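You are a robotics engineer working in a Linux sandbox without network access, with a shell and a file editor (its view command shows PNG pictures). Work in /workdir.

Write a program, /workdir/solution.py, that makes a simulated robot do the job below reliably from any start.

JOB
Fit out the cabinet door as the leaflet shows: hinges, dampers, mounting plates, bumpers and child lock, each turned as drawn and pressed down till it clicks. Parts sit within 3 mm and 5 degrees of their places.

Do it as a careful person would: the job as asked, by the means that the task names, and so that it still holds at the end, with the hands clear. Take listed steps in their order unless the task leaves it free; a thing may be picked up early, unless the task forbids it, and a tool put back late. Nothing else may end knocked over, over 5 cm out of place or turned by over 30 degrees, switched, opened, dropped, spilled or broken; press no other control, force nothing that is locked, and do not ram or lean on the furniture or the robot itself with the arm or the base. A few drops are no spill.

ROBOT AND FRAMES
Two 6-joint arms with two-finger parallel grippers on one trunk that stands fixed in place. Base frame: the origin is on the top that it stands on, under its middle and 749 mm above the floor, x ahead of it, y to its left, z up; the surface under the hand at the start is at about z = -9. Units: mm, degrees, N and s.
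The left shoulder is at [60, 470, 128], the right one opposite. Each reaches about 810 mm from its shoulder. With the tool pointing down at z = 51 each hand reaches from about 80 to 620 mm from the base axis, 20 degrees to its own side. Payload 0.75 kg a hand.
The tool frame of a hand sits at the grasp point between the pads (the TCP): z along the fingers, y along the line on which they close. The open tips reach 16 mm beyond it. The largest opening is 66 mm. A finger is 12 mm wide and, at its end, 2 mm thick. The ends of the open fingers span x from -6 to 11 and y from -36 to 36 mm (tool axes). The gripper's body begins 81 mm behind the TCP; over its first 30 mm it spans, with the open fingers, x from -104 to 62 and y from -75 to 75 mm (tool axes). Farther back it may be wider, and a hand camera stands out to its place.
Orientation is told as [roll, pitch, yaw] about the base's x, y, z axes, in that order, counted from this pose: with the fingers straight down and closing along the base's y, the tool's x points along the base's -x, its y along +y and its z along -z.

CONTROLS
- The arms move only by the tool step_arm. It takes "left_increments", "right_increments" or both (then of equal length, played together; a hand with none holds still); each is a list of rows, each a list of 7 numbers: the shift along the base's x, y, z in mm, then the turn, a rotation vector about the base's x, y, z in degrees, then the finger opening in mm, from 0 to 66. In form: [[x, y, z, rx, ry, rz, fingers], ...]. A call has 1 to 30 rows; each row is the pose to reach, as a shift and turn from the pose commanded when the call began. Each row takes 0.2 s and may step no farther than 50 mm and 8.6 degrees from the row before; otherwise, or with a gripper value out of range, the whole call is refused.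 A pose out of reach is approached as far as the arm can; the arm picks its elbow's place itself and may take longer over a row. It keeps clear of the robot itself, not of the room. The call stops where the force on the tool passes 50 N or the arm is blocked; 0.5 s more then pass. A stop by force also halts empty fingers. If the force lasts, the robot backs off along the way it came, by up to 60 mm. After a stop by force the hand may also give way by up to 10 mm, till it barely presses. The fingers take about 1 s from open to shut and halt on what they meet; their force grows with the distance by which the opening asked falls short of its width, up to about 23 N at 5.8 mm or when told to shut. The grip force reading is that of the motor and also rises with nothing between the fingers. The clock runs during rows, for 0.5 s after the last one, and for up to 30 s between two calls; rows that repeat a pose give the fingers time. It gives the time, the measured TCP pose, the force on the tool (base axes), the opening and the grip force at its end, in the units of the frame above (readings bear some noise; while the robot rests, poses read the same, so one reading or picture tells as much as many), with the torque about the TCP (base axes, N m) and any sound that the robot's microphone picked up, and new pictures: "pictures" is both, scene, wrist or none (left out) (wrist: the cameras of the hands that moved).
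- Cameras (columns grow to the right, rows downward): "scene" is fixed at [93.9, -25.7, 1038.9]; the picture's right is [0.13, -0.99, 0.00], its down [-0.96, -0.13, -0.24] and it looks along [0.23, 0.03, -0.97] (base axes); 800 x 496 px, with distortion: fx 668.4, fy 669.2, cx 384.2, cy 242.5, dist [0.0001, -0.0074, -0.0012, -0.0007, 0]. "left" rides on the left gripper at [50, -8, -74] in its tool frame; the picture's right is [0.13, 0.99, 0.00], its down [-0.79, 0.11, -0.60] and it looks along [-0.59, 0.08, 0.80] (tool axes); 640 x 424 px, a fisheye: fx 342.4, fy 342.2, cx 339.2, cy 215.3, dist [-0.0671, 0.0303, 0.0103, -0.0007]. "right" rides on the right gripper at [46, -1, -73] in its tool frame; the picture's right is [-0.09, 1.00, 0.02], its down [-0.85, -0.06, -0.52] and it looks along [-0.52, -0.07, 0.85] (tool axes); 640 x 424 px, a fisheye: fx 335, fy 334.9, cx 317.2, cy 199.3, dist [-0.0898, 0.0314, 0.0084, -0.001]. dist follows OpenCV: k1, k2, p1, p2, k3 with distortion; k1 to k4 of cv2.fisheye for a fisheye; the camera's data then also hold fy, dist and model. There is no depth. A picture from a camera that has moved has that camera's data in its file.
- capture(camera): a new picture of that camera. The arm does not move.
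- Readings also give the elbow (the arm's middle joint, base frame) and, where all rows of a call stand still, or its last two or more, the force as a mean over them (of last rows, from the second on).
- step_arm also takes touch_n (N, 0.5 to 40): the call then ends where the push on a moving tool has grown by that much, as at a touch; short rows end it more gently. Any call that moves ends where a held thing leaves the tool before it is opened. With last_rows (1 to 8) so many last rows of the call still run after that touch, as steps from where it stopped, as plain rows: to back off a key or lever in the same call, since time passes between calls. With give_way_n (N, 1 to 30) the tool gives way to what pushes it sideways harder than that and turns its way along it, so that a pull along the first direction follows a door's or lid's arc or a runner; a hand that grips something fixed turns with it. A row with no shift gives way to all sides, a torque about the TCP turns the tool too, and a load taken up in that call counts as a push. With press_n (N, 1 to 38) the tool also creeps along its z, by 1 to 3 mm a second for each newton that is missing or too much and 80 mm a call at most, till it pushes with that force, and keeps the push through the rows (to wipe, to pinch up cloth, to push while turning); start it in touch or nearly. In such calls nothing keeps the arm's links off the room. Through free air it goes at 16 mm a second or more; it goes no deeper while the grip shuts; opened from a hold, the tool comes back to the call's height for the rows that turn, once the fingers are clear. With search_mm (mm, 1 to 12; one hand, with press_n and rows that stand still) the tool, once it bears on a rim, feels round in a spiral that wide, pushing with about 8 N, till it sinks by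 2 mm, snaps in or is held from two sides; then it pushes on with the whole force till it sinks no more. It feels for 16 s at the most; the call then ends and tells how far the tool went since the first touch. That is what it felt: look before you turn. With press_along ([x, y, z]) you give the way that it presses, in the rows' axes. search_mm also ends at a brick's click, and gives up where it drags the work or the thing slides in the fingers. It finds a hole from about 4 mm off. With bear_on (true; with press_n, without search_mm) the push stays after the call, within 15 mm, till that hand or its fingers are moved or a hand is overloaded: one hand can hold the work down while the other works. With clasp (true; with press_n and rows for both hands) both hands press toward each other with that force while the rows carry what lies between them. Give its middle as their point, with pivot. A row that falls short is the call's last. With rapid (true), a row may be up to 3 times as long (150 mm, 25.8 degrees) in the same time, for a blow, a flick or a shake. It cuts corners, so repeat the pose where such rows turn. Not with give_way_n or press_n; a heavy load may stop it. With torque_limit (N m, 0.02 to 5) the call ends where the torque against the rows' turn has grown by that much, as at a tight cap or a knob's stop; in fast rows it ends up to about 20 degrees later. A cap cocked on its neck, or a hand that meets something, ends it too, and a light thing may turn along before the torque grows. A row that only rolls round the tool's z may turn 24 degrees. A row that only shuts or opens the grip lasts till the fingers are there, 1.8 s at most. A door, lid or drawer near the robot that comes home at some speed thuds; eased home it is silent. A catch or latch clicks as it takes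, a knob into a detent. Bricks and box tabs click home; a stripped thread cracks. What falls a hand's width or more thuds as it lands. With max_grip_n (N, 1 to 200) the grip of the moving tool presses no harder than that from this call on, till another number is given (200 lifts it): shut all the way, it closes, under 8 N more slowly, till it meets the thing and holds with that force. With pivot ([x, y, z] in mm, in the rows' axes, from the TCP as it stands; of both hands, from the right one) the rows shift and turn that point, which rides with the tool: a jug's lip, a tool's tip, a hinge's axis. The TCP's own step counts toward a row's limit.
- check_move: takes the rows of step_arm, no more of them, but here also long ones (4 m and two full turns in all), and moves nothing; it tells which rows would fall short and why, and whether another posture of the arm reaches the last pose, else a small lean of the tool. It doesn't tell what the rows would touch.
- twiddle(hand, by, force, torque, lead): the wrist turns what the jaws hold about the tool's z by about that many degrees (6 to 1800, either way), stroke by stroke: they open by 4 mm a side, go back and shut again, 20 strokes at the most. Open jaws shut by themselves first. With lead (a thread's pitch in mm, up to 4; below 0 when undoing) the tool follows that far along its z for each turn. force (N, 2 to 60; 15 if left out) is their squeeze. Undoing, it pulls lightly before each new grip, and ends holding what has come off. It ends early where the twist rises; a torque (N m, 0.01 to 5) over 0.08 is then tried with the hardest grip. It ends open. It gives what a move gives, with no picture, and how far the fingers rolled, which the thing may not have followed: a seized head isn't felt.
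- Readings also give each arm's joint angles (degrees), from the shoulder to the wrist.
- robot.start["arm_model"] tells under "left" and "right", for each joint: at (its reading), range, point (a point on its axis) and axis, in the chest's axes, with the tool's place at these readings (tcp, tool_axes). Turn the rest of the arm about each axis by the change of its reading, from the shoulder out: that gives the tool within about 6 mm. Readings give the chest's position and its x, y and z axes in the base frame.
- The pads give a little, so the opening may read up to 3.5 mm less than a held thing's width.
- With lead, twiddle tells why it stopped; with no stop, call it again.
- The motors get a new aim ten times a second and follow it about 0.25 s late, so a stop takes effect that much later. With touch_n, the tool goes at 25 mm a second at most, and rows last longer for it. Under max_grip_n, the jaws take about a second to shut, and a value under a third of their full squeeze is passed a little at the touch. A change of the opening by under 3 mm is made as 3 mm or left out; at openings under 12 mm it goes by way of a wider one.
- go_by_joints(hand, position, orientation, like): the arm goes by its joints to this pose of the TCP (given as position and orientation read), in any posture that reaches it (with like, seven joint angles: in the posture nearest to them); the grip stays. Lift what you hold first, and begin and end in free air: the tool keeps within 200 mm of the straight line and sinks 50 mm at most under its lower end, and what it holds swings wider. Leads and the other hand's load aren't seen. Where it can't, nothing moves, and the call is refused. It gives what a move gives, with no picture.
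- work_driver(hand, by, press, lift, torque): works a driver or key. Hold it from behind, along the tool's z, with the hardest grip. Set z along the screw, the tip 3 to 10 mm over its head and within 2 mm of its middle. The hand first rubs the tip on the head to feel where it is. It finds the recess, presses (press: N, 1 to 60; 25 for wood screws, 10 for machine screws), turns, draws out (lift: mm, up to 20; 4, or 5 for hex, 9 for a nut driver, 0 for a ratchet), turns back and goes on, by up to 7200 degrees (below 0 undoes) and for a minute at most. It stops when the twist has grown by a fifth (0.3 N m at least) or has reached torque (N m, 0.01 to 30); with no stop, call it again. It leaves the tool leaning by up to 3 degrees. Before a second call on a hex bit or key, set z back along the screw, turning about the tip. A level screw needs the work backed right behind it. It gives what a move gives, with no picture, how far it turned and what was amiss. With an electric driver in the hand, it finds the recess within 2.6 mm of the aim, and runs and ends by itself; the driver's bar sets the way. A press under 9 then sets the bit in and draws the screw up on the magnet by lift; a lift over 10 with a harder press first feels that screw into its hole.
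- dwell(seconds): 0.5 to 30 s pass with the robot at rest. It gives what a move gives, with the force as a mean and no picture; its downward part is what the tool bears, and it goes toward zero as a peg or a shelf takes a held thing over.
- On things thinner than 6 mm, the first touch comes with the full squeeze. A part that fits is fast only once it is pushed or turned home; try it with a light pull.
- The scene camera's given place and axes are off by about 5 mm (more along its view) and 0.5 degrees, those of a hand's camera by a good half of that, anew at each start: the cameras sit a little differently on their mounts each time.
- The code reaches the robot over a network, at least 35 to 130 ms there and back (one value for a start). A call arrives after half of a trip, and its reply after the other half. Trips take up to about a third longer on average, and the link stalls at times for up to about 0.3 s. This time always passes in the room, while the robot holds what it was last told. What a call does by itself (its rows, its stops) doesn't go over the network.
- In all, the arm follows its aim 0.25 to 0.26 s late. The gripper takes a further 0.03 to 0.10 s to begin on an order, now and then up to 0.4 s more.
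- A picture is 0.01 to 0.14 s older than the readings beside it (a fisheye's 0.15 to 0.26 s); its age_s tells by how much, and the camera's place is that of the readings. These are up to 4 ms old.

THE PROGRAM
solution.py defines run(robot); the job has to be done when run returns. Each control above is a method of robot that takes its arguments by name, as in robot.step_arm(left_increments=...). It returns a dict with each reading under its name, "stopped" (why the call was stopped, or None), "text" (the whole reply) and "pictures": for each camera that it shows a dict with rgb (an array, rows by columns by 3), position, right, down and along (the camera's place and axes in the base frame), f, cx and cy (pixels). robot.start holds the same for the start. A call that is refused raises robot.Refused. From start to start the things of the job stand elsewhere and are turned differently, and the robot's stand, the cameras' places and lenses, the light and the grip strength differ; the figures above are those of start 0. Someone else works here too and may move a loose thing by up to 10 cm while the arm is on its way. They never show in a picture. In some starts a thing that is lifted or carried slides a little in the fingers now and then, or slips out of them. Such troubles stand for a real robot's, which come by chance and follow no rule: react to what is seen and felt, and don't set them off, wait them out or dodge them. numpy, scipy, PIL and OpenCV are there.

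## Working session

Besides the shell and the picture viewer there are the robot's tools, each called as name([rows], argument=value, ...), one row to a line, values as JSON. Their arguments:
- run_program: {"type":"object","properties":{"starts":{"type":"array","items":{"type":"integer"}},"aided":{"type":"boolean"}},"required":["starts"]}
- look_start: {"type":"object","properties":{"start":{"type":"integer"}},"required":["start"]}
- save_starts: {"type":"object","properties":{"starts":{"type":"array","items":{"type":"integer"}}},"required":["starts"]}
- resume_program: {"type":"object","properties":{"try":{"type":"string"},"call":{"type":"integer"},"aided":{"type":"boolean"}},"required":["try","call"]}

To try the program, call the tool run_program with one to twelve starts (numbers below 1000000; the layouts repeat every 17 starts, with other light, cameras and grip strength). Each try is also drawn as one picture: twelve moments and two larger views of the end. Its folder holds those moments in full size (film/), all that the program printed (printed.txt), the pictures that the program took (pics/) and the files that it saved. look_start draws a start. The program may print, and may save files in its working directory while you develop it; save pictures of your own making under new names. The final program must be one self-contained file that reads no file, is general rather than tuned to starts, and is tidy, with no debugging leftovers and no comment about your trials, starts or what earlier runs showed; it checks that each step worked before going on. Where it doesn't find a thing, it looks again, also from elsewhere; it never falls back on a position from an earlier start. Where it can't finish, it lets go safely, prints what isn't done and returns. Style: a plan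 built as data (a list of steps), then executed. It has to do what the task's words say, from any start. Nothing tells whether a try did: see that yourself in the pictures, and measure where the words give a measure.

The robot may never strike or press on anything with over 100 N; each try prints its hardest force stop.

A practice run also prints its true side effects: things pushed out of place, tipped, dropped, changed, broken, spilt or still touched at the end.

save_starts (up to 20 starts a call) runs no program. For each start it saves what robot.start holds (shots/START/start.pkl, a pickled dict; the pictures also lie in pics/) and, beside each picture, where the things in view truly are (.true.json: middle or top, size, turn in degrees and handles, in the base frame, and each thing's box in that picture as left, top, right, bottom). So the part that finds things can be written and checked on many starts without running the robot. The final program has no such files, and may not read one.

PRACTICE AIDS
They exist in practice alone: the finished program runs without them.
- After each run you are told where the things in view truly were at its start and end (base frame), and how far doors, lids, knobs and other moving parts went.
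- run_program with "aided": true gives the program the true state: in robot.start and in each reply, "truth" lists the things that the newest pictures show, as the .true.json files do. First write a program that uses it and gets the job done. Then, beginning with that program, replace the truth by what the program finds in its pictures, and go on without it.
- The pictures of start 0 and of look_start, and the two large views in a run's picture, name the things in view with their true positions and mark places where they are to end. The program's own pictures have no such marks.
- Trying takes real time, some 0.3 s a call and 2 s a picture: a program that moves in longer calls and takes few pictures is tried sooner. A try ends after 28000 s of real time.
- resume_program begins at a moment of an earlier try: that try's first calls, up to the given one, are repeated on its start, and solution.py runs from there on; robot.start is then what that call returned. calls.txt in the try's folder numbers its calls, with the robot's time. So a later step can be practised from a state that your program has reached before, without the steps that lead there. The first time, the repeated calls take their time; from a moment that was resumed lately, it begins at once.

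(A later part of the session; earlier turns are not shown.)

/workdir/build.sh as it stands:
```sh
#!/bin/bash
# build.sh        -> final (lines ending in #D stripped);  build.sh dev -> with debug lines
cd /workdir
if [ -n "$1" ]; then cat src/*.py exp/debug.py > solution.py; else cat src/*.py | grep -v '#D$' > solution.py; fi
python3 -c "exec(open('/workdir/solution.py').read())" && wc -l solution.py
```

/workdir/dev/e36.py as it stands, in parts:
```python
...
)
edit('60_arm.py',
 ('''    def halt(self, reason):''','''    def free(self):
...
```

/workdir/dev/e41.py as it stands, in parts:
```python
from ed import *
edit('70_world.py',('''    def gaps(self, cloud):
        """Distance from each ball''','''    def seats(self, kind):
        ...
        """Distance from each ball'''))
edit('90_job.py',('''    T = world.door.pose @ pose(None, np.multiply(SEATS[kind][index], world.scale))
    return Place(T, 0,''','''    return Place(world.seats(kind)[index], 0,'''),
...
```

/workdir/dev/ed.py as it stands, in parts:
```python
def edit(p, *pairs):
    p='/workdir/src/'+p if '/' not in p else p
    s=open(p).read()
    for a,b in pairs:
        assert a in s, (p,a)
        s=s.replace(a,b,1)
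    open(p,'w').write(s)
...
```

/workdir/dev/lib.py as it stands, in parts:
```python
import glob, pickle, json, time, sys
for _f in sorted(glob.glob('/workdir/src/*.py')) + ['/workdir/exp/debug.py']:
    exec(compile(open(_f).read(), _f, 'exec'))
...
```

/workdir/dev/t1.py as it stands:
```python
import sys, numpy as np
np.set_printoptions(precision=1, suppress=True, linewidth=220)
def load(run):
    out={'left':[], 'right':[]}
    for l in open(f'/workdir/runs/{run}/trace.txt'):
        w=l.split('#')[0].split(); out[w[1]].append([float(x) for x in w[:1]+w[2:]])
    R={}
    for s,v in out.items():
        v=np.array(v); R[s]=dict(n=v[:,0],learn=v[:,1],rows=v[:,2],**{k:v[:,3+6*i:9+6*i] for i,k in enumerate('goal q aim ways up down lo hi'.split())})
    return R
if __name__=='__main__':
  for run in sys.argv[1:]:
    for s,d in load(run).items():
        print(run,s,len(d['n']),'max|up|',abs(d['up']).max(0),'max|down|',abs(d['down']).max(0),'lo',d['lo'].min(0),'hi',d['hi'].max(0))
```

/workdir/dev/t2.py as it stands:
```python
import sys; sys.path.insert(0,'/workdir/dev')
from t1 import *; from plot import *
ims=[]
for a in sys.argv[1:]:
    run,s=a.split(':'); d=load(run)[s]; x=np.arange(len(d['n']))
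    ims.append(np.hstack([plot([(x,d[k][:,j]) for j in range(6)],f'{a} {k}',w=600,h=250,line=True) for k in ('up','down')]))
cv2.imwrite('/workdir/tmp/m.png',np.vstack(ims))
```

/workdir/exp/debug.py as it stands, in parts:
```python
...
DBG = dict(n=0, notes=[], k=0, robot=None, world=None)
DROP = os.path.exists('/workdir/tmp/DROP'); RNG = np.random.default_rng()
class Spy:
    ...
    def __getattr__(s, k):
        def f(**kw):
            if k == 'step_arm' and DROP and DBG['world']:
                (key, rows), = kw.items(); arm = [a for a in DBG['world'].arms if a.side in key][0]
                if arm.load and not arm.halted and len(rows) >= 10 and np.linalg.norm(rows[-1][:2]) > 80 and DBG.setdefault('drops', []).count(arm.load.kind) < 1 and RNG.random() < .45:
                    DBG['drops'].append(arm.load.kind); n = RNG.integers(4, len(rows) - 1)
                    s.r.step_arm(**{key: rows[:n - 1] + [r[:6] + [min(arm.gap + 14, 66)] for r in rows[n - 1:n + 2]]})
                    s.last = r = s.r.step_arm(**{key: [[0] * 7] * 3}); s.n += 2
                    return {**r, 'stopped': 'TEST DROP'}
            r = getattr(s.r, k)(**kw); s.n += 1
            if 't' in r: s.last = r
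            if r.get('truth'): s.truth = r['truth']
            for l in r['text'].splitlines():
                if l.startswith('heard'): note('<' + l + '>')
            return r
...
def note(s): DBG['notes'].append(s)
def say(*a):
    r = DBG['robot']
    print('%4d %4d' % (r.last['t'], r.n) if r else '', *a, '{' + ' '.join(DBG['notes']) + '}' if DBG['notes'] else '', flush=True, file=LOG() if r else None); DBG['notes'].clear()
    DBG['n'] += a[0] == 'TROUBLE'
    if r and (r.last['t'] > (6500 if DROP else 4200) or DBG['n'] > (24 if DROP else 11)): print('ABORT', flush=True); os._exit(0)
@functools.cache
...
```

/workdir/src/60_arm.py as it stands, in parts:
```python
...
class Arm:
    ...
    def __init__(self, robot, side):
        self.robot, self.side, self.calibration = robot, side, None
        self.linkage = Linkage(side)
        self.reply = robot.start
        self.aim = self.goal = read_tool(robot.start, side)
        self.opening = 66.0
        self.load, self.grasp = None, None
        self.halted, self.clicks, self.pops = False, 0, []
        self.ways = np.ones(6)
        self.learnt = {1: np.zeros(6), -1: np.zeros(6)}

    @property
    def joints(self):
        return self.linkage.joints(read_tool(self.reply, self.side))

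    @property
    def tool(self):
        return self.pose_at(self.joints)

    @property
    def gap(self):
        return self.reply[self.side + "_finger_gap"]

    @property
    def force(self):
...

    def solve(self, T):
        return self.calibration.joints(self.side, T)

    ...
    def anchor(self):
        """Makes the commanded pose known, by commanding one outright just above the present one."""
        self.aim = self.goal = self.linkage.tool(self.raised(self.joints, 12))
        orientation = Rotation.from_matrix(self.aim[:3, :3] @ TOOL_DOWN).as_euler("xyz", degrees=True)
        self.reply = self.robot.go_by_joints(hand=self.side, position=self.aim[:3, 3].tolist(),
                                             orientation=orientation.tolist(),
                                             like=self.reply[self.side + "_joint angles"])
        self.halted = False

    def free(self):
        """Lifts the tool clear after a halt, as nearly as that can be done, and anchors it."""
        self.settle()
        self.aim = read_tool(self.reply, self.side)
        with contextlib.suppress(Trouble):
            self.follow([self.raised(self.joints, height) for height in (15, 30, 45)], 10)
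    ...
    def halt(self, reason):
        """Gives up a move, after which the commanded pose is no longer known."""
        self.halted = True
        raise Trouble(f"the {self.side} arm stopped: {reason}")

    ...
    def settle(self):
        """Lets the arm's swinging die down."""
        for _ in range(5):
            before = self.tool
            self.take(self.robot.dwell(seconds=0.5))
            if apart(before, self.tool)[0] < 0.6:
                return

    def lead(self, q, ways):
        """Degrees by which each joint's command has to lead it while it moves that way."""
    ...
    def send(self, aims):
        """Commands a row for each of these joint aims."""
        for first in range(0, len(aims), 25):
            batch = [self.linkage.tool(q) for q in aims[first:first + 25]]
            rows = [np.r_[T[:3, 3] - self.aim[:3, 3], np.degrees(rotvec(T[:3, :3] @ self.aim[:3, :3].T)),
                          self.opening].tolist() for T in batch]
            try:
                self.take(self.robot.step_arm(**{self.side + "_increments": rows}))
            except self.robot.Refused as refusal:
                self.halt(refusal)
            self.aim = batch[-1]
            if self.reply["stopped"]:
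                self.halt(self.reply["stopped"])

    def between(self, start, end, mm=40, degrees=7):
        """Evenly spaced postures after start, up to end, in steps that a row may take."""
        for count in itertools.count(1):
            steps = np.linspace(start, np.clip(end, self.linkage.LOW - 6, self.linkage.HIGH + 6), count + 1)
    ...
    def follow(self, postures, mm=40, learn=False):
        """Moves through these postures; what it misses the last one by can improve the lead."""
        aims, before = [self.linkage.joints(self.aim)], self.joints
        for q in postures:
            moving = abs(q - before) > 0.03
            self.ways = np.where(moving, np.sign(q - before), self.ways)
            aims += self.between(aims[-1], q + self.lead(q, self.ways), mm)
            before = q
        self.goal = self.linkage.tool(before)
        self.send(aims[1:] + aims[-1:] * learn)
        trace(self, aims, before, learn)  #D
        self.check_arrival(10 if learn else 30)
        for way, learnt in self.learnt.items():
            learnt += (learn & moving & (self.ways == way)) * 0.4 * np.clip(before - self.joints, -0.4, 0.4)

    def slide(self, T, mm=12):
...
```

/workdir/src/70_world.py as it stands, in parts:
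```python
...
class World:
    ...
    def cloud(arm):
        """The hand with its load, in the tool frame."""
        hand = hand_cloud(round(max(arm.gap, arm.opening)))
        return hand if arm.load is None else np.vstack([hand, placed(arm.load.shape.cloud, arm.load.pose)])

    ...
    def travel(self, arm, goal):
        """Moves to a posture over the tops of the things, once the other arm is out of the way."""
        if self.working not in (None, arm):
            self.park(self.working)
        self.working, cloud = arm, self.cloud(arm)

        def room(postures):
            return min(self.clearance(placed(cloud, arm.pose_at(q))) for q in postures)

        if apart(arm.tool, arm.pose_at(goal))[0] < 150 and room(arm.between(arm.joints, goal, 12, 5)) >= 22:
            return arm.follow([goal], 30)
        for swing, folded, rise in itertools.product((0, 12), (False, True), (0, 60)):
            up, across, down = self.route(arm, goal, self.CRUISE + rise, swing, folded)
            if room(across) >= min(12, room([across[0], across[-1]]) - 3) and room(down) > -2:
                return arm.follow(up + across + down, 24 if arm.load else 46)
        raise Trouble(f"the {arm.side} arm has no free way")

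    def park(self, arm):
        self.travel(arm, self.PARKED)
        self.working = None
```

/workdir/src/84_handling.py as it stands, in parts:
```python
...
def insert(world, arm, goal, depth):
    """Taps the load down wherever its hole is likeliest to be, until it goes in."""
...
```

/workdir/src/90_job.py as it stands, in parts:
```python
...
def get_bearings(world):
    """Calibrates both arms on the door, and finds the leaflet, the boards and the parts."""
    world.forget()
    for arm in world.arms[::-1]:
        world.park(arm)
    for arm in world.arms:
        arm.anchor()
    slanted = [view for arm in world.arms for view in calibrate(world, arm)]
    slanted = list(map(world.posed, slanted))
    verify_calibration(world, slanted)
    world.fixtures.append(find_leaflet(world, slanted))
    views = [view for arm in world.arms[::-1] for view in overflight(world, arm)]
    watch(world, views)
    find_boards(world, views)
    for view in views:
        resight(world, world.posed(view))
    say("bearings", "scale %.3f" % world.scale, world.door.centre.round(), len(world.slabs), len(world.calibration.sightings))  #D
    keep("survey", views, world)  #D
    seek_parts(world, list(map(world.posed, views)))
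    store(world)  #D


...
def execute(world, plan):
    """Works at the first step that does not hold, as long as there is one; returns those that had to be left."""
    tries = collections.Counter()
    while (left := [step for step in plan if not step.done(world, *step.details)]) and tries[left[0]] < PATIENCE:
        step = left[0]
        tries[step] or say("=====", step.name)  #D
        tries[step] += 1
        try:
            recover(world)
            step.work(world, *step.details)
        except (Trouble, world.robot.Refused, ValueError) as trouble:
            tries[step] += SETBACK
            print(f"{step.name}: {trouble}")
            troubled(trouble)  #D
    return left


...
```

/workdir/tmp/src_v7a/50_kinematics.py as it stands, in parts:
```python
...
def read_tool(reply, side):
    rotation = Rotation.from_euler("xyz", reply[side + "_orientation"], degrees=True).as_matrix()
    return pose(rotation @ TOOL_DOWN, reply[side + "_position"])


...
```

```bash
cd /workdir && python - <<'E'
import sys; sys.path.insert(0,'dev')
from ed import *
edit('60_arm.py',
("""        self.halted, self.clicks, self.pops = False, 0, []
""","""        self.halted, self.clicks, self.pops = False, 0, []
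        self.adrift = False     # the commanded pose may differ a little from the aim
"""),
("""    def solve(self, T):
""","""    @property
    def fell_short(self):
        return "out of reach" in self.reply["text"]

    def solve(self, T):
"""),
("""        self.halted = False

    def free(self):
        \"\"\"Lifts the tool clear after a halt, as nearly as that can be done, and anchors it.\"\"\"
        self.settle()
        self.aim = read_tool(self.reply, self.side)
""","""        self.halted = self.adrift = False

    def free(self):
        \"\"\"Forgets the learnt lead after a halt, lifts the tool clear, as nearly as that can be done, and anchors it.\"\"\"
        self.settle()
        self.aim, self.learnt = read_tool(self.reply, self.side), {way: np.zeros(6) for way in self.learnt}
"""),
("""                self.halt(self.reply["stopped"])
""","""                self.halt(self.reply["stopped"])
            if self.fell_short:
                note("<short>")  #D
                self.aim, self.adrift = self.linkage.tool(self.joints + self.lead(self.joints, self.ways)), True
"""),
("""        for way, learnt in self.learnt.items():
            learnt += (learn & moving & (self.ways == way)) * 0.4 * np.clip(before - self.joints, -0.4, 0.4)
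""","""        if learn and not self.fell_short:
            for way, learnt in self.learnt.items():
                learnt += (moving & (self.ways == way)) * 0.4 * np.clip(before - self.joints, -0.4, 0.4)
"""))
edit('70_world.py',
("""        self.working, cloud = arm, self.cloud(arm)
""","""        if arm.adrift:
            arm.anchor()
        self.working, cloud = arm, self.cloud(arm)
"""),
("""    def park(self, arm):
        self.travel(arm, self.PARKED)
        self.working = None
""","""    def park(self, arm):
        \"\"\"Takes an arm out of the way; while it waits there, any stop of the other arm resets its commanded pose, too.\"\"\"
        self.travel(arm, self.PARKED)
        self.working, arm.adrift = None, True
"""))
edit('90_job.py',
("""    for arm in world.arms:
        arm.anchor()
""",""),
("except (Trouble, world.robot.Refused, ValueError) as trouble","except (Trouble, world.robot.Refused, ValueError, cv2.error) as trouble"))
edit('/workdir/exp/debug.py',
("""            r = getattr(s.r, k)(**kw); s.n += 1
""","""            if k == 'step_arm' and STOPS and DBG['world'] and DBG['world'].surveys:
                (key, rows), = kw.items(); arm = [a for a in DBG['world'].arms if a.side in key][0]
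                if not arm.halted and len(rows) >= 10 and DBG.setdefault('stops', 0) < 7 and RNG.random() < .05:
                    DBG['stops'] += 1; kw['touch_n'] = 0.5; note('<touch_n>')
            r = getattr(s.r, k)(**kw); s.n += 1
"""),
("DROP = os.path.exists('/workdir/tmp/DROP');","DROP = os.path.exists('/workdir/tmp/DROP'); STOPS = os.path.exists('/workdir/tmp/STOPS');"),
("(6500 if DROP else 4200) or DBG['n'] > (24 if DROP else 11)","(6500 if DROP or STOPS else 4200) or DBG['n'] > (24 if DROP or STOPS else 11)"))
E
grep -n "\.follow(\|\.slide(\|\.grip(\|\.creep(\|\.push(" src/7*.py src/80*.py src/90*.py
touch tmp/STOPS; ./build.sh dev
```

```text
src/70_world.py:202:            return arm.follow([goal], 30)
src/70_world.py:206:                return arm.follow(up + across + down, 24 if arm.load else 46)
2453 solution.py
```

run_program(starts=[370,346,347,364,306,350], aided=true)

```text
start 370: the program ran to its end; ended at 2701 s after 1779 calls; force stops 0; side effects: none; picture: runs/045_start370/film.png
truly, at the start (base frame, mm): bored cabinet door middle [399.0, 99.0, 9.0], turned -80.0 degrees; cup hinge middle [406.0, 367.0, 52.0], turned -91.0 degrees; cup hinge middle [479.0, -162.0, 52.0], turned -77.0 degrees; hinge damper middle [311.0, 256.0, 9.0], turned 107.0 degrees; hinge damper middle [445.0, -293.0, 9.0], turned 91.0 degrees; mounting plate middle [349.0, 392.0, 50.0], turned 81.0 degrees; mounting plate middle [425.0, -199.0, 50.0], turned 103.0 degrees; door bumper middle [209.0, 351.0, 5.0], turned -1.0 degrees; door bumper middle [309.0, -298.0, 5.0], turned -54.0 degrees; child lock middle [266.0, -185.0, 12.0], turned 103.0 degrees; second hinge board middle [411.0, -175.0, 17.0], turned -79.0 degrees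; door leaflet middle [638.0, 135.0, 123.0], turned -85.0 degrees; first hinge board middle [337.0, 368.0, 17.0], turned -91.0 degrees
truly, at the end (base frame, mm): bored cabinet door middle [399.0, 99.0, 9.0], turned -80.0 degrees; cup hinge middle [478.0, 208.0, 49.0], turned -80.0 degrees; cup hinge middle [512.0, 25.0, 49.0], turned -79.0 degrees; hinge damper middle [467.0, 206.0, 28.0], turned -80.0 degrees; hinge damper middle [501.0, 23.0, 28.0], turned -80.0 degrees; mounting plate middle [504.0, 213.0, 70.0], turned -80.0 degrees; mounting plate middle [538.0, 30.0, 70.0], turned -79.0 degrees; door bumper middle [274.0, 215.0, 21.0], turned -122.0 degrees; door bumper middle [324.0, -54.0, 21.0], turned 70.0 degrees; child lock middle [313.0, 83.0, 36.0], turned -80.0 degrees; first hinge board middle [337.0, 368.0, 17.0], turned -91.0 degrees; second hinge board middle [411.0, -175.0, 17.0], turned -79.0 degrees
fit the first hinge: the right arm stopped: stopped in row 2 (right hand): the force on the tool changed by as much as was asked; the commanded pose now lies on the row's line, as far along as the tool got
fit the first hinge: the right arm stopped: stopped in row 2 (right hand): the force on the tool changed by as much as was asked; the commanded pose now lies on the row's line, as far along as the tool got
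fit the second hinge: the right arm stopped: stopped in row 2 (right hand): the force on the tool changed by as much as was asked; the commanded pose now lies on the row's line, as far along as the tool got
fit the second hinge: the left arm stopped: stopped in row 2 (left hand): the force on the tool changed by as much as was asked; the commanded pose now lies on the row's line, as far along as the tool got
fit the first damper: the right arm stopped: stopped in row 2 (right hand): the force on the tool changed by as much as was asked; the commanded pose now lies on the row's line, as far along as the tool got
fit the first damper: the right arm stopped: stopped in row 2 (right hand): the force on the tool changed by as much as was asked; the commanded pose now lies on the row's line, as far along as the tool got
fit the first mounting plate: the left arm stopped: stopped in row 2 (left hand): the force on the tool changed by as much as was asked; the commanded pose now lies on the row's line, as far along as the tool got
The door is fitted out.

start 346: the program ran to its end; ended at 2514 s after 1751 calls; force stops 0; side effects: none; picture: runs/045_start346/film.png
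truly, at the start (base frame, mm): bored cabinet door middle [350.0, 85.0, 4.0], turned -82.0 degrees; cup hinge middle [406.0, 355.0, 45.0], turned -85.0 degrees; cup hinge middle [453.0, -193.0, 45.0], turned -87.0 degrees; hinge damper middle [205.0, 244.0, 5.0], turned 27.0 degrees; hinge damper middle [248.0, -298.0, 7.0], turned -93.0 degrees; mounting plate middle [319.0, 408.0, 44.0], turned 72.0 degrees; mounting plate middle [396.0, -226.0, 44.0], turned 96.0 degrees; door bumper middle [362.0, 453.0, 0.0], turned 69.0 degrees; door bumper middle [410.0, -90.0, 0.0], turned 82.0 degrees; child lock middle [499.0, -277.0, 32.0], turned -123.0 degrees; second hinge board middle [386.0, -198.0, 11.0], turned -85.0 degrees; first hinge board middle [338.0, 350.0, 11.0], turned -85.0 degrees; door leaflet middle [634.0, 9.0, 118.0], turned -85.0 degrees
truly, at the end (base frame, mm): bored cabinet door middle [351.0, 85.0, 4.0], turned -81.0 degrees; cup hinge middle [431.0, 188.0, 42.0], turned -82.0 degrees; cup hinge middle [458.0, 9.0, 42.0], turned -81.0 degrees; hinge damper middle [420.0, 187.0, 22.0], turned -81.0 degrees; hinge damper middle [447.0, 7.0, 22.0], turned -81.0 degrees; mounting plate middle [456.0, 192.0, 63.0], turned -82.0 degrees; mounting plate middle [483.0, 13.0, 63.0], turned -81.0 degrees; door bumper middle [233.0, 201.0, 15.0], turned -83.0 degrees; door bumper middle [273.0, -61.0, 15.0], turned -77.0 degrees; child lock middle [266.0, 72.0, 30.0], turned -81.0 degrees; first hinge board middle [338.0, 350.0, 11.0], turned -85.0 degrees; second hinge board middle [386.0, -199.0, 11.0], turned -85.0 degrees
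fit the second hinge: the right arm stopped: stopped in row 3 (right hand): the force on the tool changed by as much as was asked; the commanded pose now lies on the row's line, as far along as the tool got
fit the second hinge: the right arm stopped: stopped in row 1 (right hand): the force on the tool changed by as much as was asked; the commanded pose now lies on the row's line, as far along as the tool got
fit the first damper: the left arm stopped: stopped in row 4 (left hand): the force on the tool changed by as much as was asked; the commanded pose now lies on the row's line, as far along as the tool got
fit the second damper: the damper has slid in the fingers
fit the second damper: the damper has been moved
fit the second damper: the damper is not where it was
fit the second damper: the left arm stopped: stopped in row 2 (left hand): the force on the tool changed by as much as was asked; the commanded pose now lies on the row's line, as far along as the tool got
fit the second damper: the left arm stopped: stopped in row 2 (left hand): the force on the tool changed by as much as was asked; the commanded pose now lies on the row's line, as far along as the tool got
fit the second bumper: the left arm stopped: stopped in row 5 (left hand): the force on the tool changed by as much as was asked; the commanded pose now lies on the row's line, as far along as the tool got
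fit the second bumper: the right arm stopped: stopped in row 2 (right hand): the force on the tool changed by as much as was asked; the commanded pose now lies on the row's line, as far along as the tool got
The door is fitted out.

start 347: the program ran to its end; ended at 2117 s after 1414 calls; force stops 0; side effects: none; picture: runs/045_start347/film.png
truly, at the start (base frame, mm): bored cabinet door middle [345.0, 52.0, 2.0], turned -85.0 degrees; cup hinge middle [255.0, 416.0, 15.0], turned -30.0 degrees; cup hinge middle [449.0, -217.0, 45.0], turned -83.0 degrees; hinge damper middle [403.0, 223.0, 18.0], turned 7.0 degrees; hinge damper middle [366.0, -174.0, 22.0], turned 174.0 degrees; mounting plate middle [277.0, 361.0, 44.0], turned 98.0 degrees; mounting plate middle [383.0, -245.0, 44.0], turned 106.0 degrees; door bumper middle [436.0, 313.0, -2.0], turned 31.0 degrees; door bumper middle [440.0, -108.0, -1.0], turned -130.0 degrees; child lock middle [304.0, -279.0, 32.0], turned -83.0 degrees; second hinge board middle [378.0, -226.0, 10.0], turned -83.0 degrees; door leaflet middle [616.0, 60.0, 115.0], turned -86.0 degrees; first hinge board middle [308.0, 315.0, 10.0], turned -83.0 degrees
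truly, at the end (base frame, mm): bored cabinet door middle [345.0, 52.0, 2.0], turned -85.0 degrees; cup hinge middle [437.0, 156.0, 42.0], turned -85.0 degrees; cup hinge middle [453.0, -35.0, 42.0], turned -86.0 degrees; hinge damper middle [425.0, 155.0, 21.0], turned -84.0 degrees; hinge damper middle [442.0, -36.0, 21.0], turned -86.0 degrees; mounting plate middle [464.0, 158.0, 64.0], turned -85.0 degrees; mounting plate middle [480.0, -33.0, 64.0], turned -85.0 degrees; door bumper middle [229.0, 183.0, 13.0], turned -4.0 degrees; door bumper middle [253.0, -97.0, 13.0], turned -13.0 degrees; child lock middle [255.0, 44.0, 29.0], turned -85.0 degrees; first hinge board middle [308.0, 315.0, 10.0], turned -83.0 degrees; second hinge board middle [378.0, -226.0, 10.0], turned -83.0 degrees
find the door and its parts: the right arm stopped: stopped in row 2 (right hand): the force on the tool changed by as much as was asked; the commanded pose now lies on the row's line, as far along as the tool got
fit the first hinge: the right arm stopped: stopped in row 1 (right hand): the force on the tool changed by as much as was asked; the commanded pose now lies on the row's line, as far along as the tool got
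fit the first hinge: the hinge has slid in the fingers
fit the first damper: the left arm stopped: stopped in row 1 (left hand): the force on the tool changed by as much as was asked; the commanded pose now lies on the row's line, as far along as the tool got
fit the first mounting plate: the left arm stopped: stopped in row 2 (left hand): the force on the tool changed by as much as was asked; the commanded pose now lies on the row's line, as far along as the tool got
fit the first bumper: the left arm stopped: stopped in row 2 (left hand): the force on the tool changed by as much as was asked; the commanded pose now lies on the row's line, as far along as the tool got
fit the first bumper: the bumper has slid in the fingers
fit the second bumper: the right arm stopped: stopped in row 2 (right hand): the force on the tool changed by as much as was asked; the commanded pose now lies on the row's line, as far along as the tool got
fit the child lock: the right arm stopped: stopped in row 2 (right hand): the force on the tool changed by as much as was asked; the commanded pose now lies on the row's line, as far along as the tool got
The door is fitted out.

start 364: the program ran to its end; ended at 2102 s after 1376 calls; force stops 0; side effects: none; picture: runs/045_start364/film.png
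truly, at the start (base frame, mm): bored cabinet door middle [345.0, 53.0, 2.0], turned -85.0 degrees; cup hinge middle [250.0, 417.0, 15.0], turned -35.0 degrees; cup hinge middle [449.0, -217.0, 45.0], turned -83.0 degrees; hinge damper middle [411.0, 262.0, 25.0], turned 47.0 degrees; hinge damper middle [366.0, -174.0, 22.0], turned 174.0 degrees; mounting plate middle [307.0, 354.0, 44.0], turned -85.0 degrees; mounting plate middle [383.0, -245.0, 44.0], turned 106.0 degrees; door bumper middle [438.0, -114.0, -1.0], turned -72.0 degrees; child lock middle [304.0, -279.0, 32.0], turned -83.0 degrees; door leaflet middle [616.0, 60.0, 115.0], turned -86.0 degrees; second hinge board middle [378.0, -226.0, 10.0], turned -83.0 degrees; first hinge board middle [307.0, 312.0, 10.0], turned -85.0 degrees
truly, at the end (base frame, mm): bored cabinet door middle [345.0, 53.0, 2.0], turned -85.0 degrees; cup hinge middle [436.0, 157.0, 42.0], turned -85.0 degrees; cup hinge middle [453.0, -34.0, 42.0], turned -85.0 degrees; hinge damper middle [425.0, 156.0, 21.0], turned -84.0 degrees; hinge damper middle [441.0, -35.0, 21.0], turned -85.0 degrees; mounting plate middle [463.0, 160.0, 64.0], turned -86.0 degrees; mounting plate middle [480.0, -31.0, 64.0], turned -85.0 degrees; door bumper middle [228.0, 184.0, 13.0], turned -120.0 degrees; door bumper middle [253.0, -96.0, 13.0], turned 94.0 degrees; child lock middle [255.0, 45.0, 29.0], turned -85.0 degrees; first hinge board middle [307.0, 312.0, 10.0], turned -85.0 degrees; second hinge board middle [378.0, -226.0, 10.0], turned -83.0 degrees
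fit the second hinge: the right arm stopped: stopped in row 2 (right hand): the force on the tool changed by as much as was asked; the commanded pose now lies on the row's line, as far along as the tool got
fit the second hinge: the hinge has slid in the fingers
fit the first damper: the left arm stopped: stopped in row 6 (left hand): the force on the tool changed by as much as was asked; the commanded pose now lies on the row's line, as far along as the tool got
fit the first damper: the left arm stopped: stopped in row 2 (left hand): the force on the tool changed by as much as was asked; the commanded pose now lies on the row's line, as far along as the tool got
fit the first bumper: the left arm stopped: stopped in row 2 (left hand): the force on the tool changed by as much as was asked; the commanded pose now lies on the row's line, as far along as the tool got
fit the second bumper: the fingers missed the bumper
fit the child lock: the right arm stopped: stopped in row 2 (right hand): the force on the tool changed by as much as was asked; the commanded pose now lies on the row's line, as far along as the tool got
The door is fitted out.

start 306: the program ran to its end; ended at 2294 s after 1658 calls; force stops 0; side effects: none; picture: runs/045_start306/film.png
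truly, at the start (base frame, mm): bored cabinet door middle [350.0, 55.0, 2.0], turned -88.0 degrees; cup hinge middle [399.0, 335.0, 45.0], turned -104.0 degrees; cup hinge middle [445.0, -240.0, 45.0], turned -90.0 degrees; hinge damper middle [330.0, 238.0, 0.0], turned 161.0 degrees; hinge damper middle [427.0, -130.0, 0.0], turned -55.0 degrees; mounting plate middle [348.0, 369.0, 43.0], turned 58.0 degrees; mounting plate middle [383.0, -257.0, 43.0], turned 88.0 degrees; door bumper middle [317.0, 461.0, -2.0], turned 54.0 degrees; door bumper middle [331.0, -342.0, -2.0], turned -40.0 degrees; child lock middle [215.0, -241.0, 5.0], turned -92.0 degrees; second hinge board middle [375.0, -239.0, 10.0], turned -90.0 degrees; first hinge board middle [331.0, 351.0, 10.0], turned -104.0 degrees; door leaflet middle [626.0, -29.0, 114.0], turned -82.0 degrees
truly, at the end (base frame, mm): bored cabinet door middle [349.0, 55.0, 2.0], turned -88.0 degrees; cup hinge middle [444.0, 152.0, 42.0], turned -88.0 degrees; cup hinge middle [451.0, -35.0, 42.0], turned -87.0 degrees; hinge damper middle [433.0, 152.0, 21.0], turned -87.0 degrees; hinge damper middle [440.0, -36.0, 21.0], turned -87.0 degrees; mounting plate middle [470.0, 153.0, 63.0], turned -88.0 degrees; mounting plate middle [478.0, -34.0, 63.0], turned -87.0 degrees; door bumper middle [242.0, 188.0, 14.0], turned 38.0 degrees; door bumper middle [253.0, -87.0, 14.0], turned -45.0 degrees; child lock middle [261.0, 51.0, 29.0], turned -88.0 degrees; first hinge board middle [331.0, 351.0, 10.0], turned -104.0 degrees; second hinge board middle [375.0, -239.0, 10.0], turned -90.0 degrees
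find the door and its parts: the right arm stopped: stopped in row 3 (right hand): the force on the tool changed by as much as was asked; the commanded pose now lies on the row's line, as far along as the tool got
fit the first hinge: the left arm stopped: stopped in row 2 (left hand): the force on the tool changed by as much as was asked; the commanded pose now lies on the row's line, as far along as the tool got
fit the first hinge: the left arm stopped: stopped in row 4 (left hand): the held thing left the tool; the commanded pose is now the measured one
fit the first hinge: the hinge has slipped out of the left hand
fit the first hinge: the left arm stopped: stopped in row 2 (left hand): the force on the tool changed by as much as was asked; the commanded pose now lies on the row's line, as far along as the tool got
fit the first hinge: the left arm stopped: stopped in row 2 (left hand): the force on the tool changed by as much as was asked; the commanded pose now lies on the row's line, as far along as the tool got
fit the first hinge: the left arm stopped: stopped in row 1 (left hand): the force on the tool changed by as much as was asked; the commanded pose now lies on the row's line, as far along as the tool got
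fit the second hinge: the right arm stopped: stopped in row 2 (right hand): the force on the tool changed by as much as was asked; the commanded pose now lies on the row's line, as far along as the tool got
fit the second mounting plate: the right arm stopped: stopped in row 5 (right hand): the force on the tool changed by as much as was asked; the commanded pose now lies on the row's line, as far along as the tool got
The door is fitted out.

start 350: the program ran to its end; ended at 2448 s after 1661 calls; force stops 0; side effects: none; picture: runs/045_start350/film.png
truly, at the start (base frame, mm): bored cabinet door middle [194.0, 27.0, 9.0], turned -98.0 degrees; cup hinge middle [350.0, 311.0, 48.0], turned -94.0 degrees; cup hinge middle [315.0, -230.0, 48.0], turned -92.0 degrees; hinge damper middle [400.0, 224.0, 9.0], turned -22.0 degrees; hinge damper middle [188.0, -331.0, 9.0], turned 171.0 degrees; mounting plate middle [296.0, 335.0, 47.0], turned 74.0 degrees; mounting plate middle [245.0, -288.0, 47.0], turned 104.0 degrees; door bumper middle [244.0, 412.0, 6.0], turned -14.0 degrees; door bumper middle [371.0, -283.0, 6.0], turned 24.0 degrees; child lock middle [179.0, -264.0, 36.0], turned -92.0 degrees; first hinge board middle [286.0, 314.0, 16.0], turned -93.0 degrees; second hinge board middle [252.0, -228.0, 16.0], turned -92.0 degrees
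truly, at the end (base frame, mm): bored cabinet door middle [194.0, 28.0, 9.0], turned -98.0 degrees; cup hinge middle [293.0, 100.0, 45.0], turned -98.0 degrees; cup hinge middle [271.0, -69.0, 45.0], turned -98.0 degrees; hinge damper middle [283.0, 102.0, 26.0], turned -98.0 degrees; hinge damper middle [261.0, -68.0, 26.0], turned -97.0 degrees; mounting plate middle [317.0, 97.0, 65.0], turned -98.0 degrees; mounting plate middle [295.0, -72.0, 65.0], turned -97.0 degrees; door bumper middle [118.0, 164.0, 20.0], turned 7.0 degrees; door bumper middle [85.0, -84.0, 20.0], turned -31.0 degrees; child lock middle [114.0, 38.0, 33.0], turned -97.0 degrees; first hinge board middle [285.0, 314.0, 16.0], turned -93.0 degrees; second hinge board middle [252.0, -228.0, 16.0], turned -92.0 degrees
find the door and its parts: the left arm stopped: stopped in row 2 (left hand): the force on the tool changed by as much as was asked; the commanded pose now lies on the row's line, as far along as the tool got
fit the first hinge: the right arm stopped: stopped in row 2 (right hand): the force on the tool changed by as much as was asked; the commanded pose now lies on the row's line, as far along as the tool got
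fit the second hinge: the right arm stopped: stopped in row 8 (right hand): the force on the tool changed by as much as was asked; the commanded pose now lies on the row's line, as far along as the tool got
fit the first damper: the left arm stopped: stopped in row 2 (left hand): the force on the tool changed by as much as was asked; the commanded pose now lies on the row's line, as far along as the tool got
fit the second damper: the right arm stopped: stopped in row 1 (right hand): the force on the tool changed by as much as was asked; the commanded pose now lies on the row's line, as far along as the tool got
fit the second mounting plate: the right arm stopped: stopped in row 2 (right hand): the force on the tool changed by as much as was asked; the commanded pose now lies on the row's line, as far along as the tool got
fit the first bumper: the bumper has been moved
fit the first bumper: the bumper is not where it was
fit the first bumper: the right arm stopped: stopped in row 1 (right hand): the force on the tool changed by as much as was asked; the commanded pose now lies on the row's line, as far along as the tool got
The door is fitted out.
```

```bash
cd /workdir && export OMP_NUM_THREADS=1 OPENBLAS_NUM_THREADS=1; python dev/t1.py $(cd runs; ls -d 045_*) | cut -c1-120; grep -c "out of reach" runs/045_*/trace.txt; grep -l "does not get where" runs/045_*/printed.txt
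cd dev; python - <<'E'
import sys; sys.path.insert(0,'/workdir')
from t1 import *
import glob, os
ns={}; exec(open('/workdir/tmp/final_v7.py').read(), ns); 
for r in sorted(glob.glob('/workdir/runs/045_*')):
    for s,d in load(os.path.basename(r)).items():
        L=ns['Linkage'](s); e=np.array([(L.tool(a)-L.tool(b))[:3,3] for a,b in zip(d['q'],d['goal'])]); c=d['learn']>0
        print(os.path.basename(r),s,'creep miss median %.1f max %.1f'%(np.median(np.linalg.norm(e[c],axis=1)),np.linalg.norm(e[c],axis=1).max()),'worst running z median %.1f'%max(abs(np.median(e[~c][i:i+9,2])) for i in range((~c).sum()-9)))
E
cd ..; rm -f tmp/STOPS; ./build.sh; cp solution.py tmp/final_v8.py; diff tmp/final_v7.py solution.py
```

```text
045_start306 left 350 max|up| [0.1 0.2 0.4 0.6 0.1 0.4] max|down| [0.2 0.2 0.3 0.4 0.3 0.5] lo [ -29.6  -34.2   24.8  -8
045_start306 right 288 max|up| [0.2 0.2 0.4 0.3 0.1 0.3] max|down| [0.2 0.1 0.1 0.1 0.4 0.3] lo [ -30.6  -23.6   25.3  -
045_start346 left 413 max|up| [0.2 0.2 0.3 0.3 0.2 0.7] max|down| [0.6 0.2 0.3 0.7 0.3 0.4] lo [ -27.   -35.4   25.7 -11
045_start346 right 309 max|up| [0.1 0.3 0.8 0.4 0.2 0.6] max|down| [0.1 0.2 0.4 0.6 0.5 0.3] lo [ -21.5  -24.    22.9 -1
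045_start347 left 275 max|up| [0.2 0.3 0.5 0.2 0.  0.4] max|down| [0.3 0.1 0.1 0.1 0.3 0.3] lo [ -22.2  -31.3   25.5  -9
045_start347 right 292 max|up| [0.1 0.3 0.5 0.2 0.  0.5] max|down| [0.2 0.2 0.2 0.4 0.4 0.3] lo [ -23.   -24.2   23.2  -
045_start350 left 283 max|up| [0.1 0.3 0.4 0.2 0.1 0.2] max|down| [0.4 0.1 0.3 0.1 0.3 0.3] lo [ -29.3  -36.5   21.1  -4
045_start350 right 377 max|up| [0.3 0.3 0.5 0.5 0.2 0.3] max|down| [0.2 0.1 0.3 0.2 0.4 0.5] lo [ -32.   -34.1   21.8  -
045_start364 left 279 max|up| [0.2 0.3 0.5 0.7 0.  0.5] max|down| [0.5 0.2 0.3 0.2 0.3 0.9] lo [ -22.1  -30.8   24.4  -6
045_start364 right 275 max|up| [0.2 0.3 0.7 0.2 0.2 0.1] max|down| [0.1 0.4 0.5 0.1 0.7 0.5] lo [ -22.9  -23.9   26.   -
045_start370 left 460 max|up| [0.1 0.2 0.5 0.2 0.1 0.6] max|down| [0.2 0.2 0.3 0.4 0.3 0.5] lo [ -30.9  -41.8   24.9  -6
045_start370 right 228 max|up| [0.1 0.2 0.5 0.2 0.2 0.3] max|down| [0.1 0.2 0.3 0.3 0.4 0.2] lo [ -28.1  -24.4   24.6  -
runs/045_start306/trace.txt:0
runs/045_start346/trace.txt:0
runs/045_start347/trace.txt:0
runs/045_start350/trace.txt:0
runs/045_start364/trace.txt:0
runs/045_start370/trace.txt:0
045_start306 left creep miss median 0.9 max 2.4 worst running z median 2.8
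045_start306 right creep miss median 0.9 max 3.8 worst running z median 1.3
045_start346 left creep miss median 1.0 max 3.1 worst running z median 2.3
045_start346 right creep miss median 1.2 max 4.7 worst running z median 2.3
045_start347 left creep miss median 0.8 max 2.7 worst running z median 1.7
045_start347 right creep miss median 1.0 max 5.6 worst running z median 2.2
045_start350 left creep miss median 1.2 max 5.2 worst running z median 2.0
045_start350 right creep miss median 1.2 max 4.1 worst running z median 1.7
045_start364 left creep miss median 1.2 max 4.4 worst running z median 3.1
045_start364 right creep miss median 1.4 max 5.6 worst running z median 3.6
045_start370 left creep miss median 0.9 max 3.5 worst running z median 1.5
045_start370 right creep miss median 0.7 max 5.4 worst running z median 1.9
2334 solution.py
749a750
>         self.adrift = False     # the commanded pose may differ a little from the aim
768a770,773
>     @property
>     def fell_short(self):
>         return "out of reach" in self.reply["text"]
> 
787c792
<         self.halted = False
---
>         self.halted = self.adrift = False
790c795
<         """Lifts the tool clear after a halt, as nearly as that can be done, and anchors it."""
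---
>         """Forgets the learnt lead after a halt, lifts the tool clear, as nearly as that can be done, and anchors it."""
792c797
<         self.aim = read_tool(self.reply, self.side)
---
>         self.aim, self.learnt = read_tool(self.reply, self.side), {way: np.zeros(6) for way in self.learnt}
843a849,850
>             if self.fell_short:
>                 self.aim, self.adrift = self.linkage.tool(self.joints + self.lead(self.joints, self.ways)), True
864,865c871,873
<         for way, learnt in self.learnt.items():
<             learnt += (learn & moving & (self.ways == way)) * 0.4 * np.clip(before - self.joints, -0.4, 0.4)
---
>         if learn and not self.fell_short:
>             for way, learnt in self.learnt.items():
>                 learnt += (moving & (self.ways == way)) * 0.4 * np.clip(before - self.joints, -0.4, 0.4)
1083a1092,1093
>         if arm.adrift:
>             arm.anchor()
1097a1108
>         """Takes an arm out of the way; while it waits there, any stop of the other arm resets its commanded pose, too."""
1099c1110
<         self.working = None
---
>         self.working, arm.adrift = None, True
2196,2197d2206
<     for arm in world.arms:
<         arm.anchor()
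2314c2323
<         except (Trouble, world.robot.Refused, ValueError) as trouble:
---
>         except (Trouble, world.robot.Refused, ValueError, cv2.error) as trouble:
```

run_program(starts=[380,381,382,383,384,385])

```text
start 380: the program ran to its end; ended at 2220 s after 1567 calls; force stops 0; side effects: none; picture: runs/046_start380/film.png
truly, at the start (base frame, mm): bored cabinet door middle [350.0, 85.0, 4.0], turned -82.0 degrees; cup hinge middle [406.0, 355.0, 45.0], turned -85.0 degrees; cup hinge middle [453.0, -193.0, 45.0], turned -87.0 degrees; hinge damper middle [203.0, 245.0, 5.0], turned 90.0 degrees; hinge damper middle [253.0, -291.0, 7.0], turned -78.0 degrees; mounting plate middle [319.0, 408.0, 44.0], turned 72.0 degrees; mounting plate middle [396.0, -226.0, 44.0], turned 96.0 degrees; door bumper middle [362.0, 453.0, 0.0], turned 69.0 degrees; door bumper middle [410.0, -90.0, 0.0], turned 82.0 degrees; child lock middle [499.0, -277.0, 32.0], turned -123.0 degrees; second hinge board middle [386.0, -198.0, 11.0], turned -85.0 degrees; first hinge board middle [338.0, 350.0, 11.0], turned -85.0 degrees; door leaflet middle [634.0, 9.0, 118.0], turned -85.0 degrees
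truly, at the end (base frame, mm): bored cabinet door middle [350.0, 85.0, 4.0], turned -82.0 degrees; cup hinge middle [430.0, 188.0, 42.0], turned -82.0 degrees; cup hinge middle [456.0, 9.0, 42.0], turned -81.0 degrees; hinge damper middle [446.0, 7.0, 22.0], turned -81.0 degrees; mounting plate middle [455.0, 192.0, 63.0], turned -82.0 degrees; mounting plate middle [481.0, 13.0, 63.0], turned -81.0 degrees; door bumper middle [233.0, 202.0, 15.0], turned -100.0 degrees; door bumper middle [271.0, -61.0, 15.0], turned -41.0 degrees; child lock middle [265.0, 73.0, 30.0], turned -82.0 degrees; first hinge board middle [338.0, 350.0, 11.0], turned -85.0 degrees; second hinge board middle [385.0, -199.0, 11.0], turned -85.0 degrees
fit the second hinge: the hinge has slid in the fingers
fit the second damper: the damper is not where it was
fit the second mounting plate: the plate has slid in the fingers
The door is fitted out.

start 381: the program ran to its end; ended at 3767 s after 2778 calls; force stops 0; side effects: none; picture: runs/046_start381/film.png
truly, at the start (base frame, mm): bored cabinet door middle [345.0, 53.0, 2.0], turned -85.0 degrees; cup hinge middle [249.0, 419.0, 14.0], turned -34.0 degrees; cup hinge middle [449.0, -217.0, 45.0], turned -83.0 degrees; hinge damper middle [355.0, 199.0, 24.0], turned -175.0 degrees; hinge damper middle [366.0, -174.0, 22.0], turned 174.0 degrees; mounting plate middle [308.0, 354.0, 44.0], turned -85.0 degrees; mounting plate middle [383.0, -245.0, 44.0], turned 106.0 degrees; door bumper middle [440.0, 272.0, -2.0], turned -165.0 degrees; door bumper middle [438.0, -113.0, -1.0], turned -73.0 degrees; child lock middle [304.0, -279.0, 32.0], turned -83.0 degrees; door leaflet middle [616.0, 60.0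, 115.0], turned -86.0 degrees; second hinge board middle [378.0, -226.0, 10.0], turned -83.0 degrees; first hinge board middle [307.0, 312.0, 10.0], turned -85.0 degrees
truly, at the end (base frame, mm): bored cabinet door middle [345.0, 53.0, 2.0], turned -85.0 degrees; cup hinge middle [436.0, 158.0, 42.0], turned -85.0 degrees; cup hinge middle [453.0, -33.0, 42.0], turned -85.0 degrees; hinge damper middle [425.0, 156.0, 21.0], turned -85.0 degrees; hinge damper middle [442.0, -34.0, 21.0], turned -85.0 degrees; mounting plate middle [463.0, 160.0, 64.0], turned -85.0 degrees; mounting plate middle [480.0, -31.0, 64.0], turned -85.0 degrees; door bumper middle [228.0, 184.0, 13.0], turned -129.0 degrees; door bumper middle [253.0, -96.0, 13.0], turned -7.0 degrees; child lock middle [255.0, 45.0, 29.0], turned -85.0 degrees; first hinge board middle [307.0, 312.0, 10.0], turned -85.0 degrees; second hinge board middle [378.0, -226.0, 10.0], turned -83.0 degrees
fit the first hinge: the right board has been moved
fit the first hinge: the right board has been moved
fit the first hinge: the right board has been moved
fit the first hinge: the right board has been moved
fit the first hinge: the right board has been moved
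fit the first hinge: the right board has been moved
fit the first hinge: the right board has been moved
fit the first hinge: the right board has been moved
fit the first hinge: the right board has been moved
fit the first hinge: the right board has been moved
fit the first hinge: the right board has been moved
fit the first hinge: the right board has been moved
The door is fitted out.

start 382: the program ran to its end; ended at 2482 s after 1623 calls; force stops 0; side effects: none; picture: runs/046_start382/film.png
truly, at the start (base frame, mm): bored cabinet door middle [377.0, 76.0, 4.0], turned -179.0 degrees; cup hinge middle [396.0, 374.0, 48.0], turned -89.0 degrees; cup hinge middle [417.0, -232.0, 48.0], turned -96.0 degrees; hinge damper middle [463.0, 349.0, 5.0], turned -2.0 degrees; hinge damper middle [353.0, -352.0, 5.0], turned -38.0 degrees; mounting plate middle [349.0, 409.0, 46.0], turned 72.0 degrees; mounting plate middle [360.0, -245.0, 46.0], turned 69.0 degrees; door bumper middle [361.0, 220.0, 1.0], turned 74.0 degrees; door bumper middle [346.0, -172.0, 16.0], turned -173.0 degrees; child lock middle [288.0, -336.0, 7.0], turned -126.0 degrees; second hinge board middle [347.0, -224.0, 12.0], turned -96.0 degrees; door leaflet middle [644.0, 11.0, 117.0], turned -90.0 degrees; first hinge board middle [325.0, 373.0, 12.0], turned -89.0 degrees
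truly, at the end (base frame, mm): bored cabinet door middle [377.0, 75.0, 4.0], turned -179.0 degrees; cup hinge middle [284.0, -27.0, 45.0], turned -178.0 degrees; cup hinge middle [475.0, -22.0, 45.0], turned -179.0 degrees; hinge damper middle [474.0, -11.0, 24.0], turned -180.0 degrees; hinge damper middle [284.0, -16.0, 24.0], turned -179.0 degrees; mounting plate middle [475.0, -49.0, 66.0], turned -179.0 degrees; mounting plate middle [285.0, -54.0, 66.0], turned -178.0 degrees; door bumper middle [514.0, 182.0, 16.0], turned -165.0 degrees; door bumper middle [235.0, 175.0, 16.0], turned 16.0 degrees; child lock middle [375.0, 165.0, 31.0], turned -179.0 degrees; first hinge board middle [325.0, 373.0, 12.0], turned -89.0 degrees; second hinge board middle [346.0, -224.0, 12.0], turned -96.0 degrees
fit the first bumper: the bumper is not where it was
fit the first bumper: the bumper has slid in the fingers
fit the second bumper: the left arm stopped: stopped in row 7 (left hand): the held thing left the tool; the commanded pose is now the measured one
fit the second bumper: the bumper has slipped out of the left hand
The door is fitted out.

start 383: the program ran to its end; ended at 2016 s after 1388 calls; force stops 0; side effects: none; picture: runs/046_start383/film.png
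truly, at the start (base frame, mm): bored cabinet door middle [334.0, 38.0, 2.0], turned -83.0 degrees; cup hinge middle [387.0, 347.0, 43.0], turned -75.0 degrees; cup hinge middle [420.0, -217.0, 43.0], turned -76.0 degrees; hinge damper middle [219.0, 421.0, 2.0], turned 66.0 degrees; hinge damper middle [463.0, -140.0, 2.0], turned -7.0 degrees; mounting plate middle [312.0, 387.0, 41.0], turned 100.0 degrees; mounting plate middle [358.0, -289.0, 41.0], turned 91.0 degrees; door bumper middle [225.0, 234.0, -2.0], turned -110.0 degrees; door bumper middle [232.0, -242.0, -2.0], turned 115.0 degrees; child lock middle [237.0, -325.0, 4.0], turned 89.0 degrees; door leaflet middle [629.0, -6.0, 123.0], turned -85.0 degrees; second hinge board middle [355.0, -233.0, 9.0], turned -76.0 degrees; first hinge board middle [322.0, 330.0, 9.0], turned -75.0 degrees
truly, at the end (base frame, mm): bored cabinet door middle [333.0, 37.0, 2.0], turned -83.0 degrees; cup hinge middle [417.0, 138.0, 40.0], turned -83.0 degrees; cup hinge middle [437.0, -42.0, 40.0], turned -84.0 degrees; hinge damper middle [406.0, 137.0, 20.0], turned -84.0 degrees; hinge damper middle [427.0, -43.0, 20.0], turned -83.0 degrees; mounting plate middle [442.0, 141.0, 61.0], turned -83.0 degrees; mounting plate middle [463.0, -39.0, 61.0], turned -84.0 degrees; door bumper middle [220.0, 158.0, 13.0], turned 31.0 degrees; door bumper middle [251.0, -106.0, 13.0], turned -14.0 degrees; child lock middle [249.0, 28.0, 27.0], turned -84.0 degrees; first hinge board middle [322.0, 330.0, 9.0], turned -75.0 degrees; second hinge board middle [355.0, -233.0, 9.0], turned -76.0 degrees
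fit the first damper: the left arm stopped: it does not get where it should
The door is fitted out.

start 384: the program ran to its end; ended at 2275 s after 1563 calls; force stops 0; side effects: none; picture: runs/046_start384/film.png
truly, at the start (base frame, mm): bored cabinet door middle [194.0, 27.0, 9.0], turned -98.0 degrees; cup hinge middle [350.0, 311.0, 48.0], turned -94.0 degrees; cup hinge middle [315.0, -230.0, 48.0], turned -92.0 degrees; hinge damper middle [400.0, 225.0, 9.0], turned -22.0 degrees; hinge damper middle [188.0, -331.0, 9.0], turned 171.0 degrees; mounting plate middle [296.0, 335.0, 47.0], turned 74.0 degrees; mounting plate middle [245.0, -288.0, 47.0], turned 104.0 degrees; door bumper middle [244.0, 412.0, 6.0], turned -14.0 degrees; door bumper middle [371.0, -283.0, 6.0], turned 24.0 degrees; child lock middle [179.0, -264.0, 36.0], turned -92.0 degrees; first hinge board middle [286.0, 314.0, 16.0], turned -93.0 degrees; second hinge board middle [252.0, -228.0, 16.0], turned -92.0 degrees
truly, at the end (base frame, mm): bored cabinet door middle [194.0, 27.0, 9.0], turned -97.0 degrees; cup hinge middle [293.0, 100.0, 45.0], turned -97.0 degrees; cup hinge middle [271.0, -69.0, 45.0], turned -98.0 degrees; hinge damper middle [283.0, 102.0, 26.0], turned -98.0 degrees; hinge damper middle [261.0, -68.0, 26.0], turned -98.0 degrees; mounting plate middle [317.0, 97.0, 65.0], turned -97.0 degrees; mounting plate middle [295.0, -72.0, 65.0], turned -98.0 degrees; door bumper middle [118.0, 164.0, 20.0], turned -40.0 degrees; door bumper middle [85.0, -85.0, 20.0], turned -32.0 degrees; child lock middle [114.0, 38.0, 33.0], turned -98.0 degrees; first hinge board middle [286.0, 314.0, 16.0], turned -93.0 degrees; second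 hinge board middle [252.0, -228.0, 16.0], turned -92.0 degrees
fit the second damper: the damper has been moved
fit the second damper: the damper is not where it was
fit the second mounting plate: the right arm stopped: stopped in row 25 (right hand): the held thing left the tool; the commanded pose is now the measured one
fit the second mounting plate: the plate has slipped out of the right hand
The door is fitted out.

start 385: the program ran to its end; ended at 1848 s after 1257 calls; force stops 0; side effects: none; picture: runs/046_start385/film.png
truly, at the start (base frame, mm): bored cabinet door middle [292.0, 25.0, 2.0], turned -92.0 degrees; cup hinge middle [379.0, 305.0, 44.0], turned -97.0 degrees; cup hinge middle [349.0, -267.0, 44.0], turned -107.0 degrees; hinge damper middle [309.0, 445.0, 2.0], turned 18.0 degrees; hinge damper middle [161.0, -212.0, 2.0], turned -109.0 degrees; mounting plate middle [326.0, 337.0, 42.0], turned 93.0 degrees; mounting plate middle [279.0, -258.0, 42.0], turned 85.0 degrees; door bumper middle [229.0, 272.0, 16.0], turned 110.0 degrees; door bumper middle [229.0, -338.0, -2.0], turned -55.0 degrees; child lock middle [198.0, -264.0, 31.0], turned -107.0 degrees; first hinge board middle [311.0, 313.0, 10.0], turned -97.0 degrees; second hinge board middle [283.0, -247.0, 10.0], turned -107.0 degrees
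truly, at the end (base frame, mm): bored cabinet door middle [292.0, 25.0, 2.0], turned -92.0 degrees; cup hinge middle [392.0, 113.0, 41.0], turned -92.0 degrees; cup hinge middle [385.0, -71.0, 41.0], turned -92.0 degrees; hinge damper middle [381.0, 113.0, 20.0], turned -91.0 degrees; hinge damper middle [374.0, -71.0, 20.0], turned -93.0 degrees; mounting plate middle [417.0, 112.0, 62.0], turned -93.0 degrees; mounting plate middle [410.0, -72.0, 62.0], turned -93.0 degrees; door bumper middle [197.0, 163.0, 13.0], turned 0.0 degrees; door bumper middle [187.0, -106.0, 13.0], turned -20.0 degrees; child lock middle [205.0, 28.0, 28.0], turned -92.0 degrees; first hinge board middle [311.0, 314.0, 10.0], turned -97.0 degrees; second hinge board middle [283.0, -248.0, 10.0], turned -107.0 degrees
fit the first damper: the damper has slid in the fingers
fit the second damper: the damper has slid in the fingers
The door is fitted out.
```

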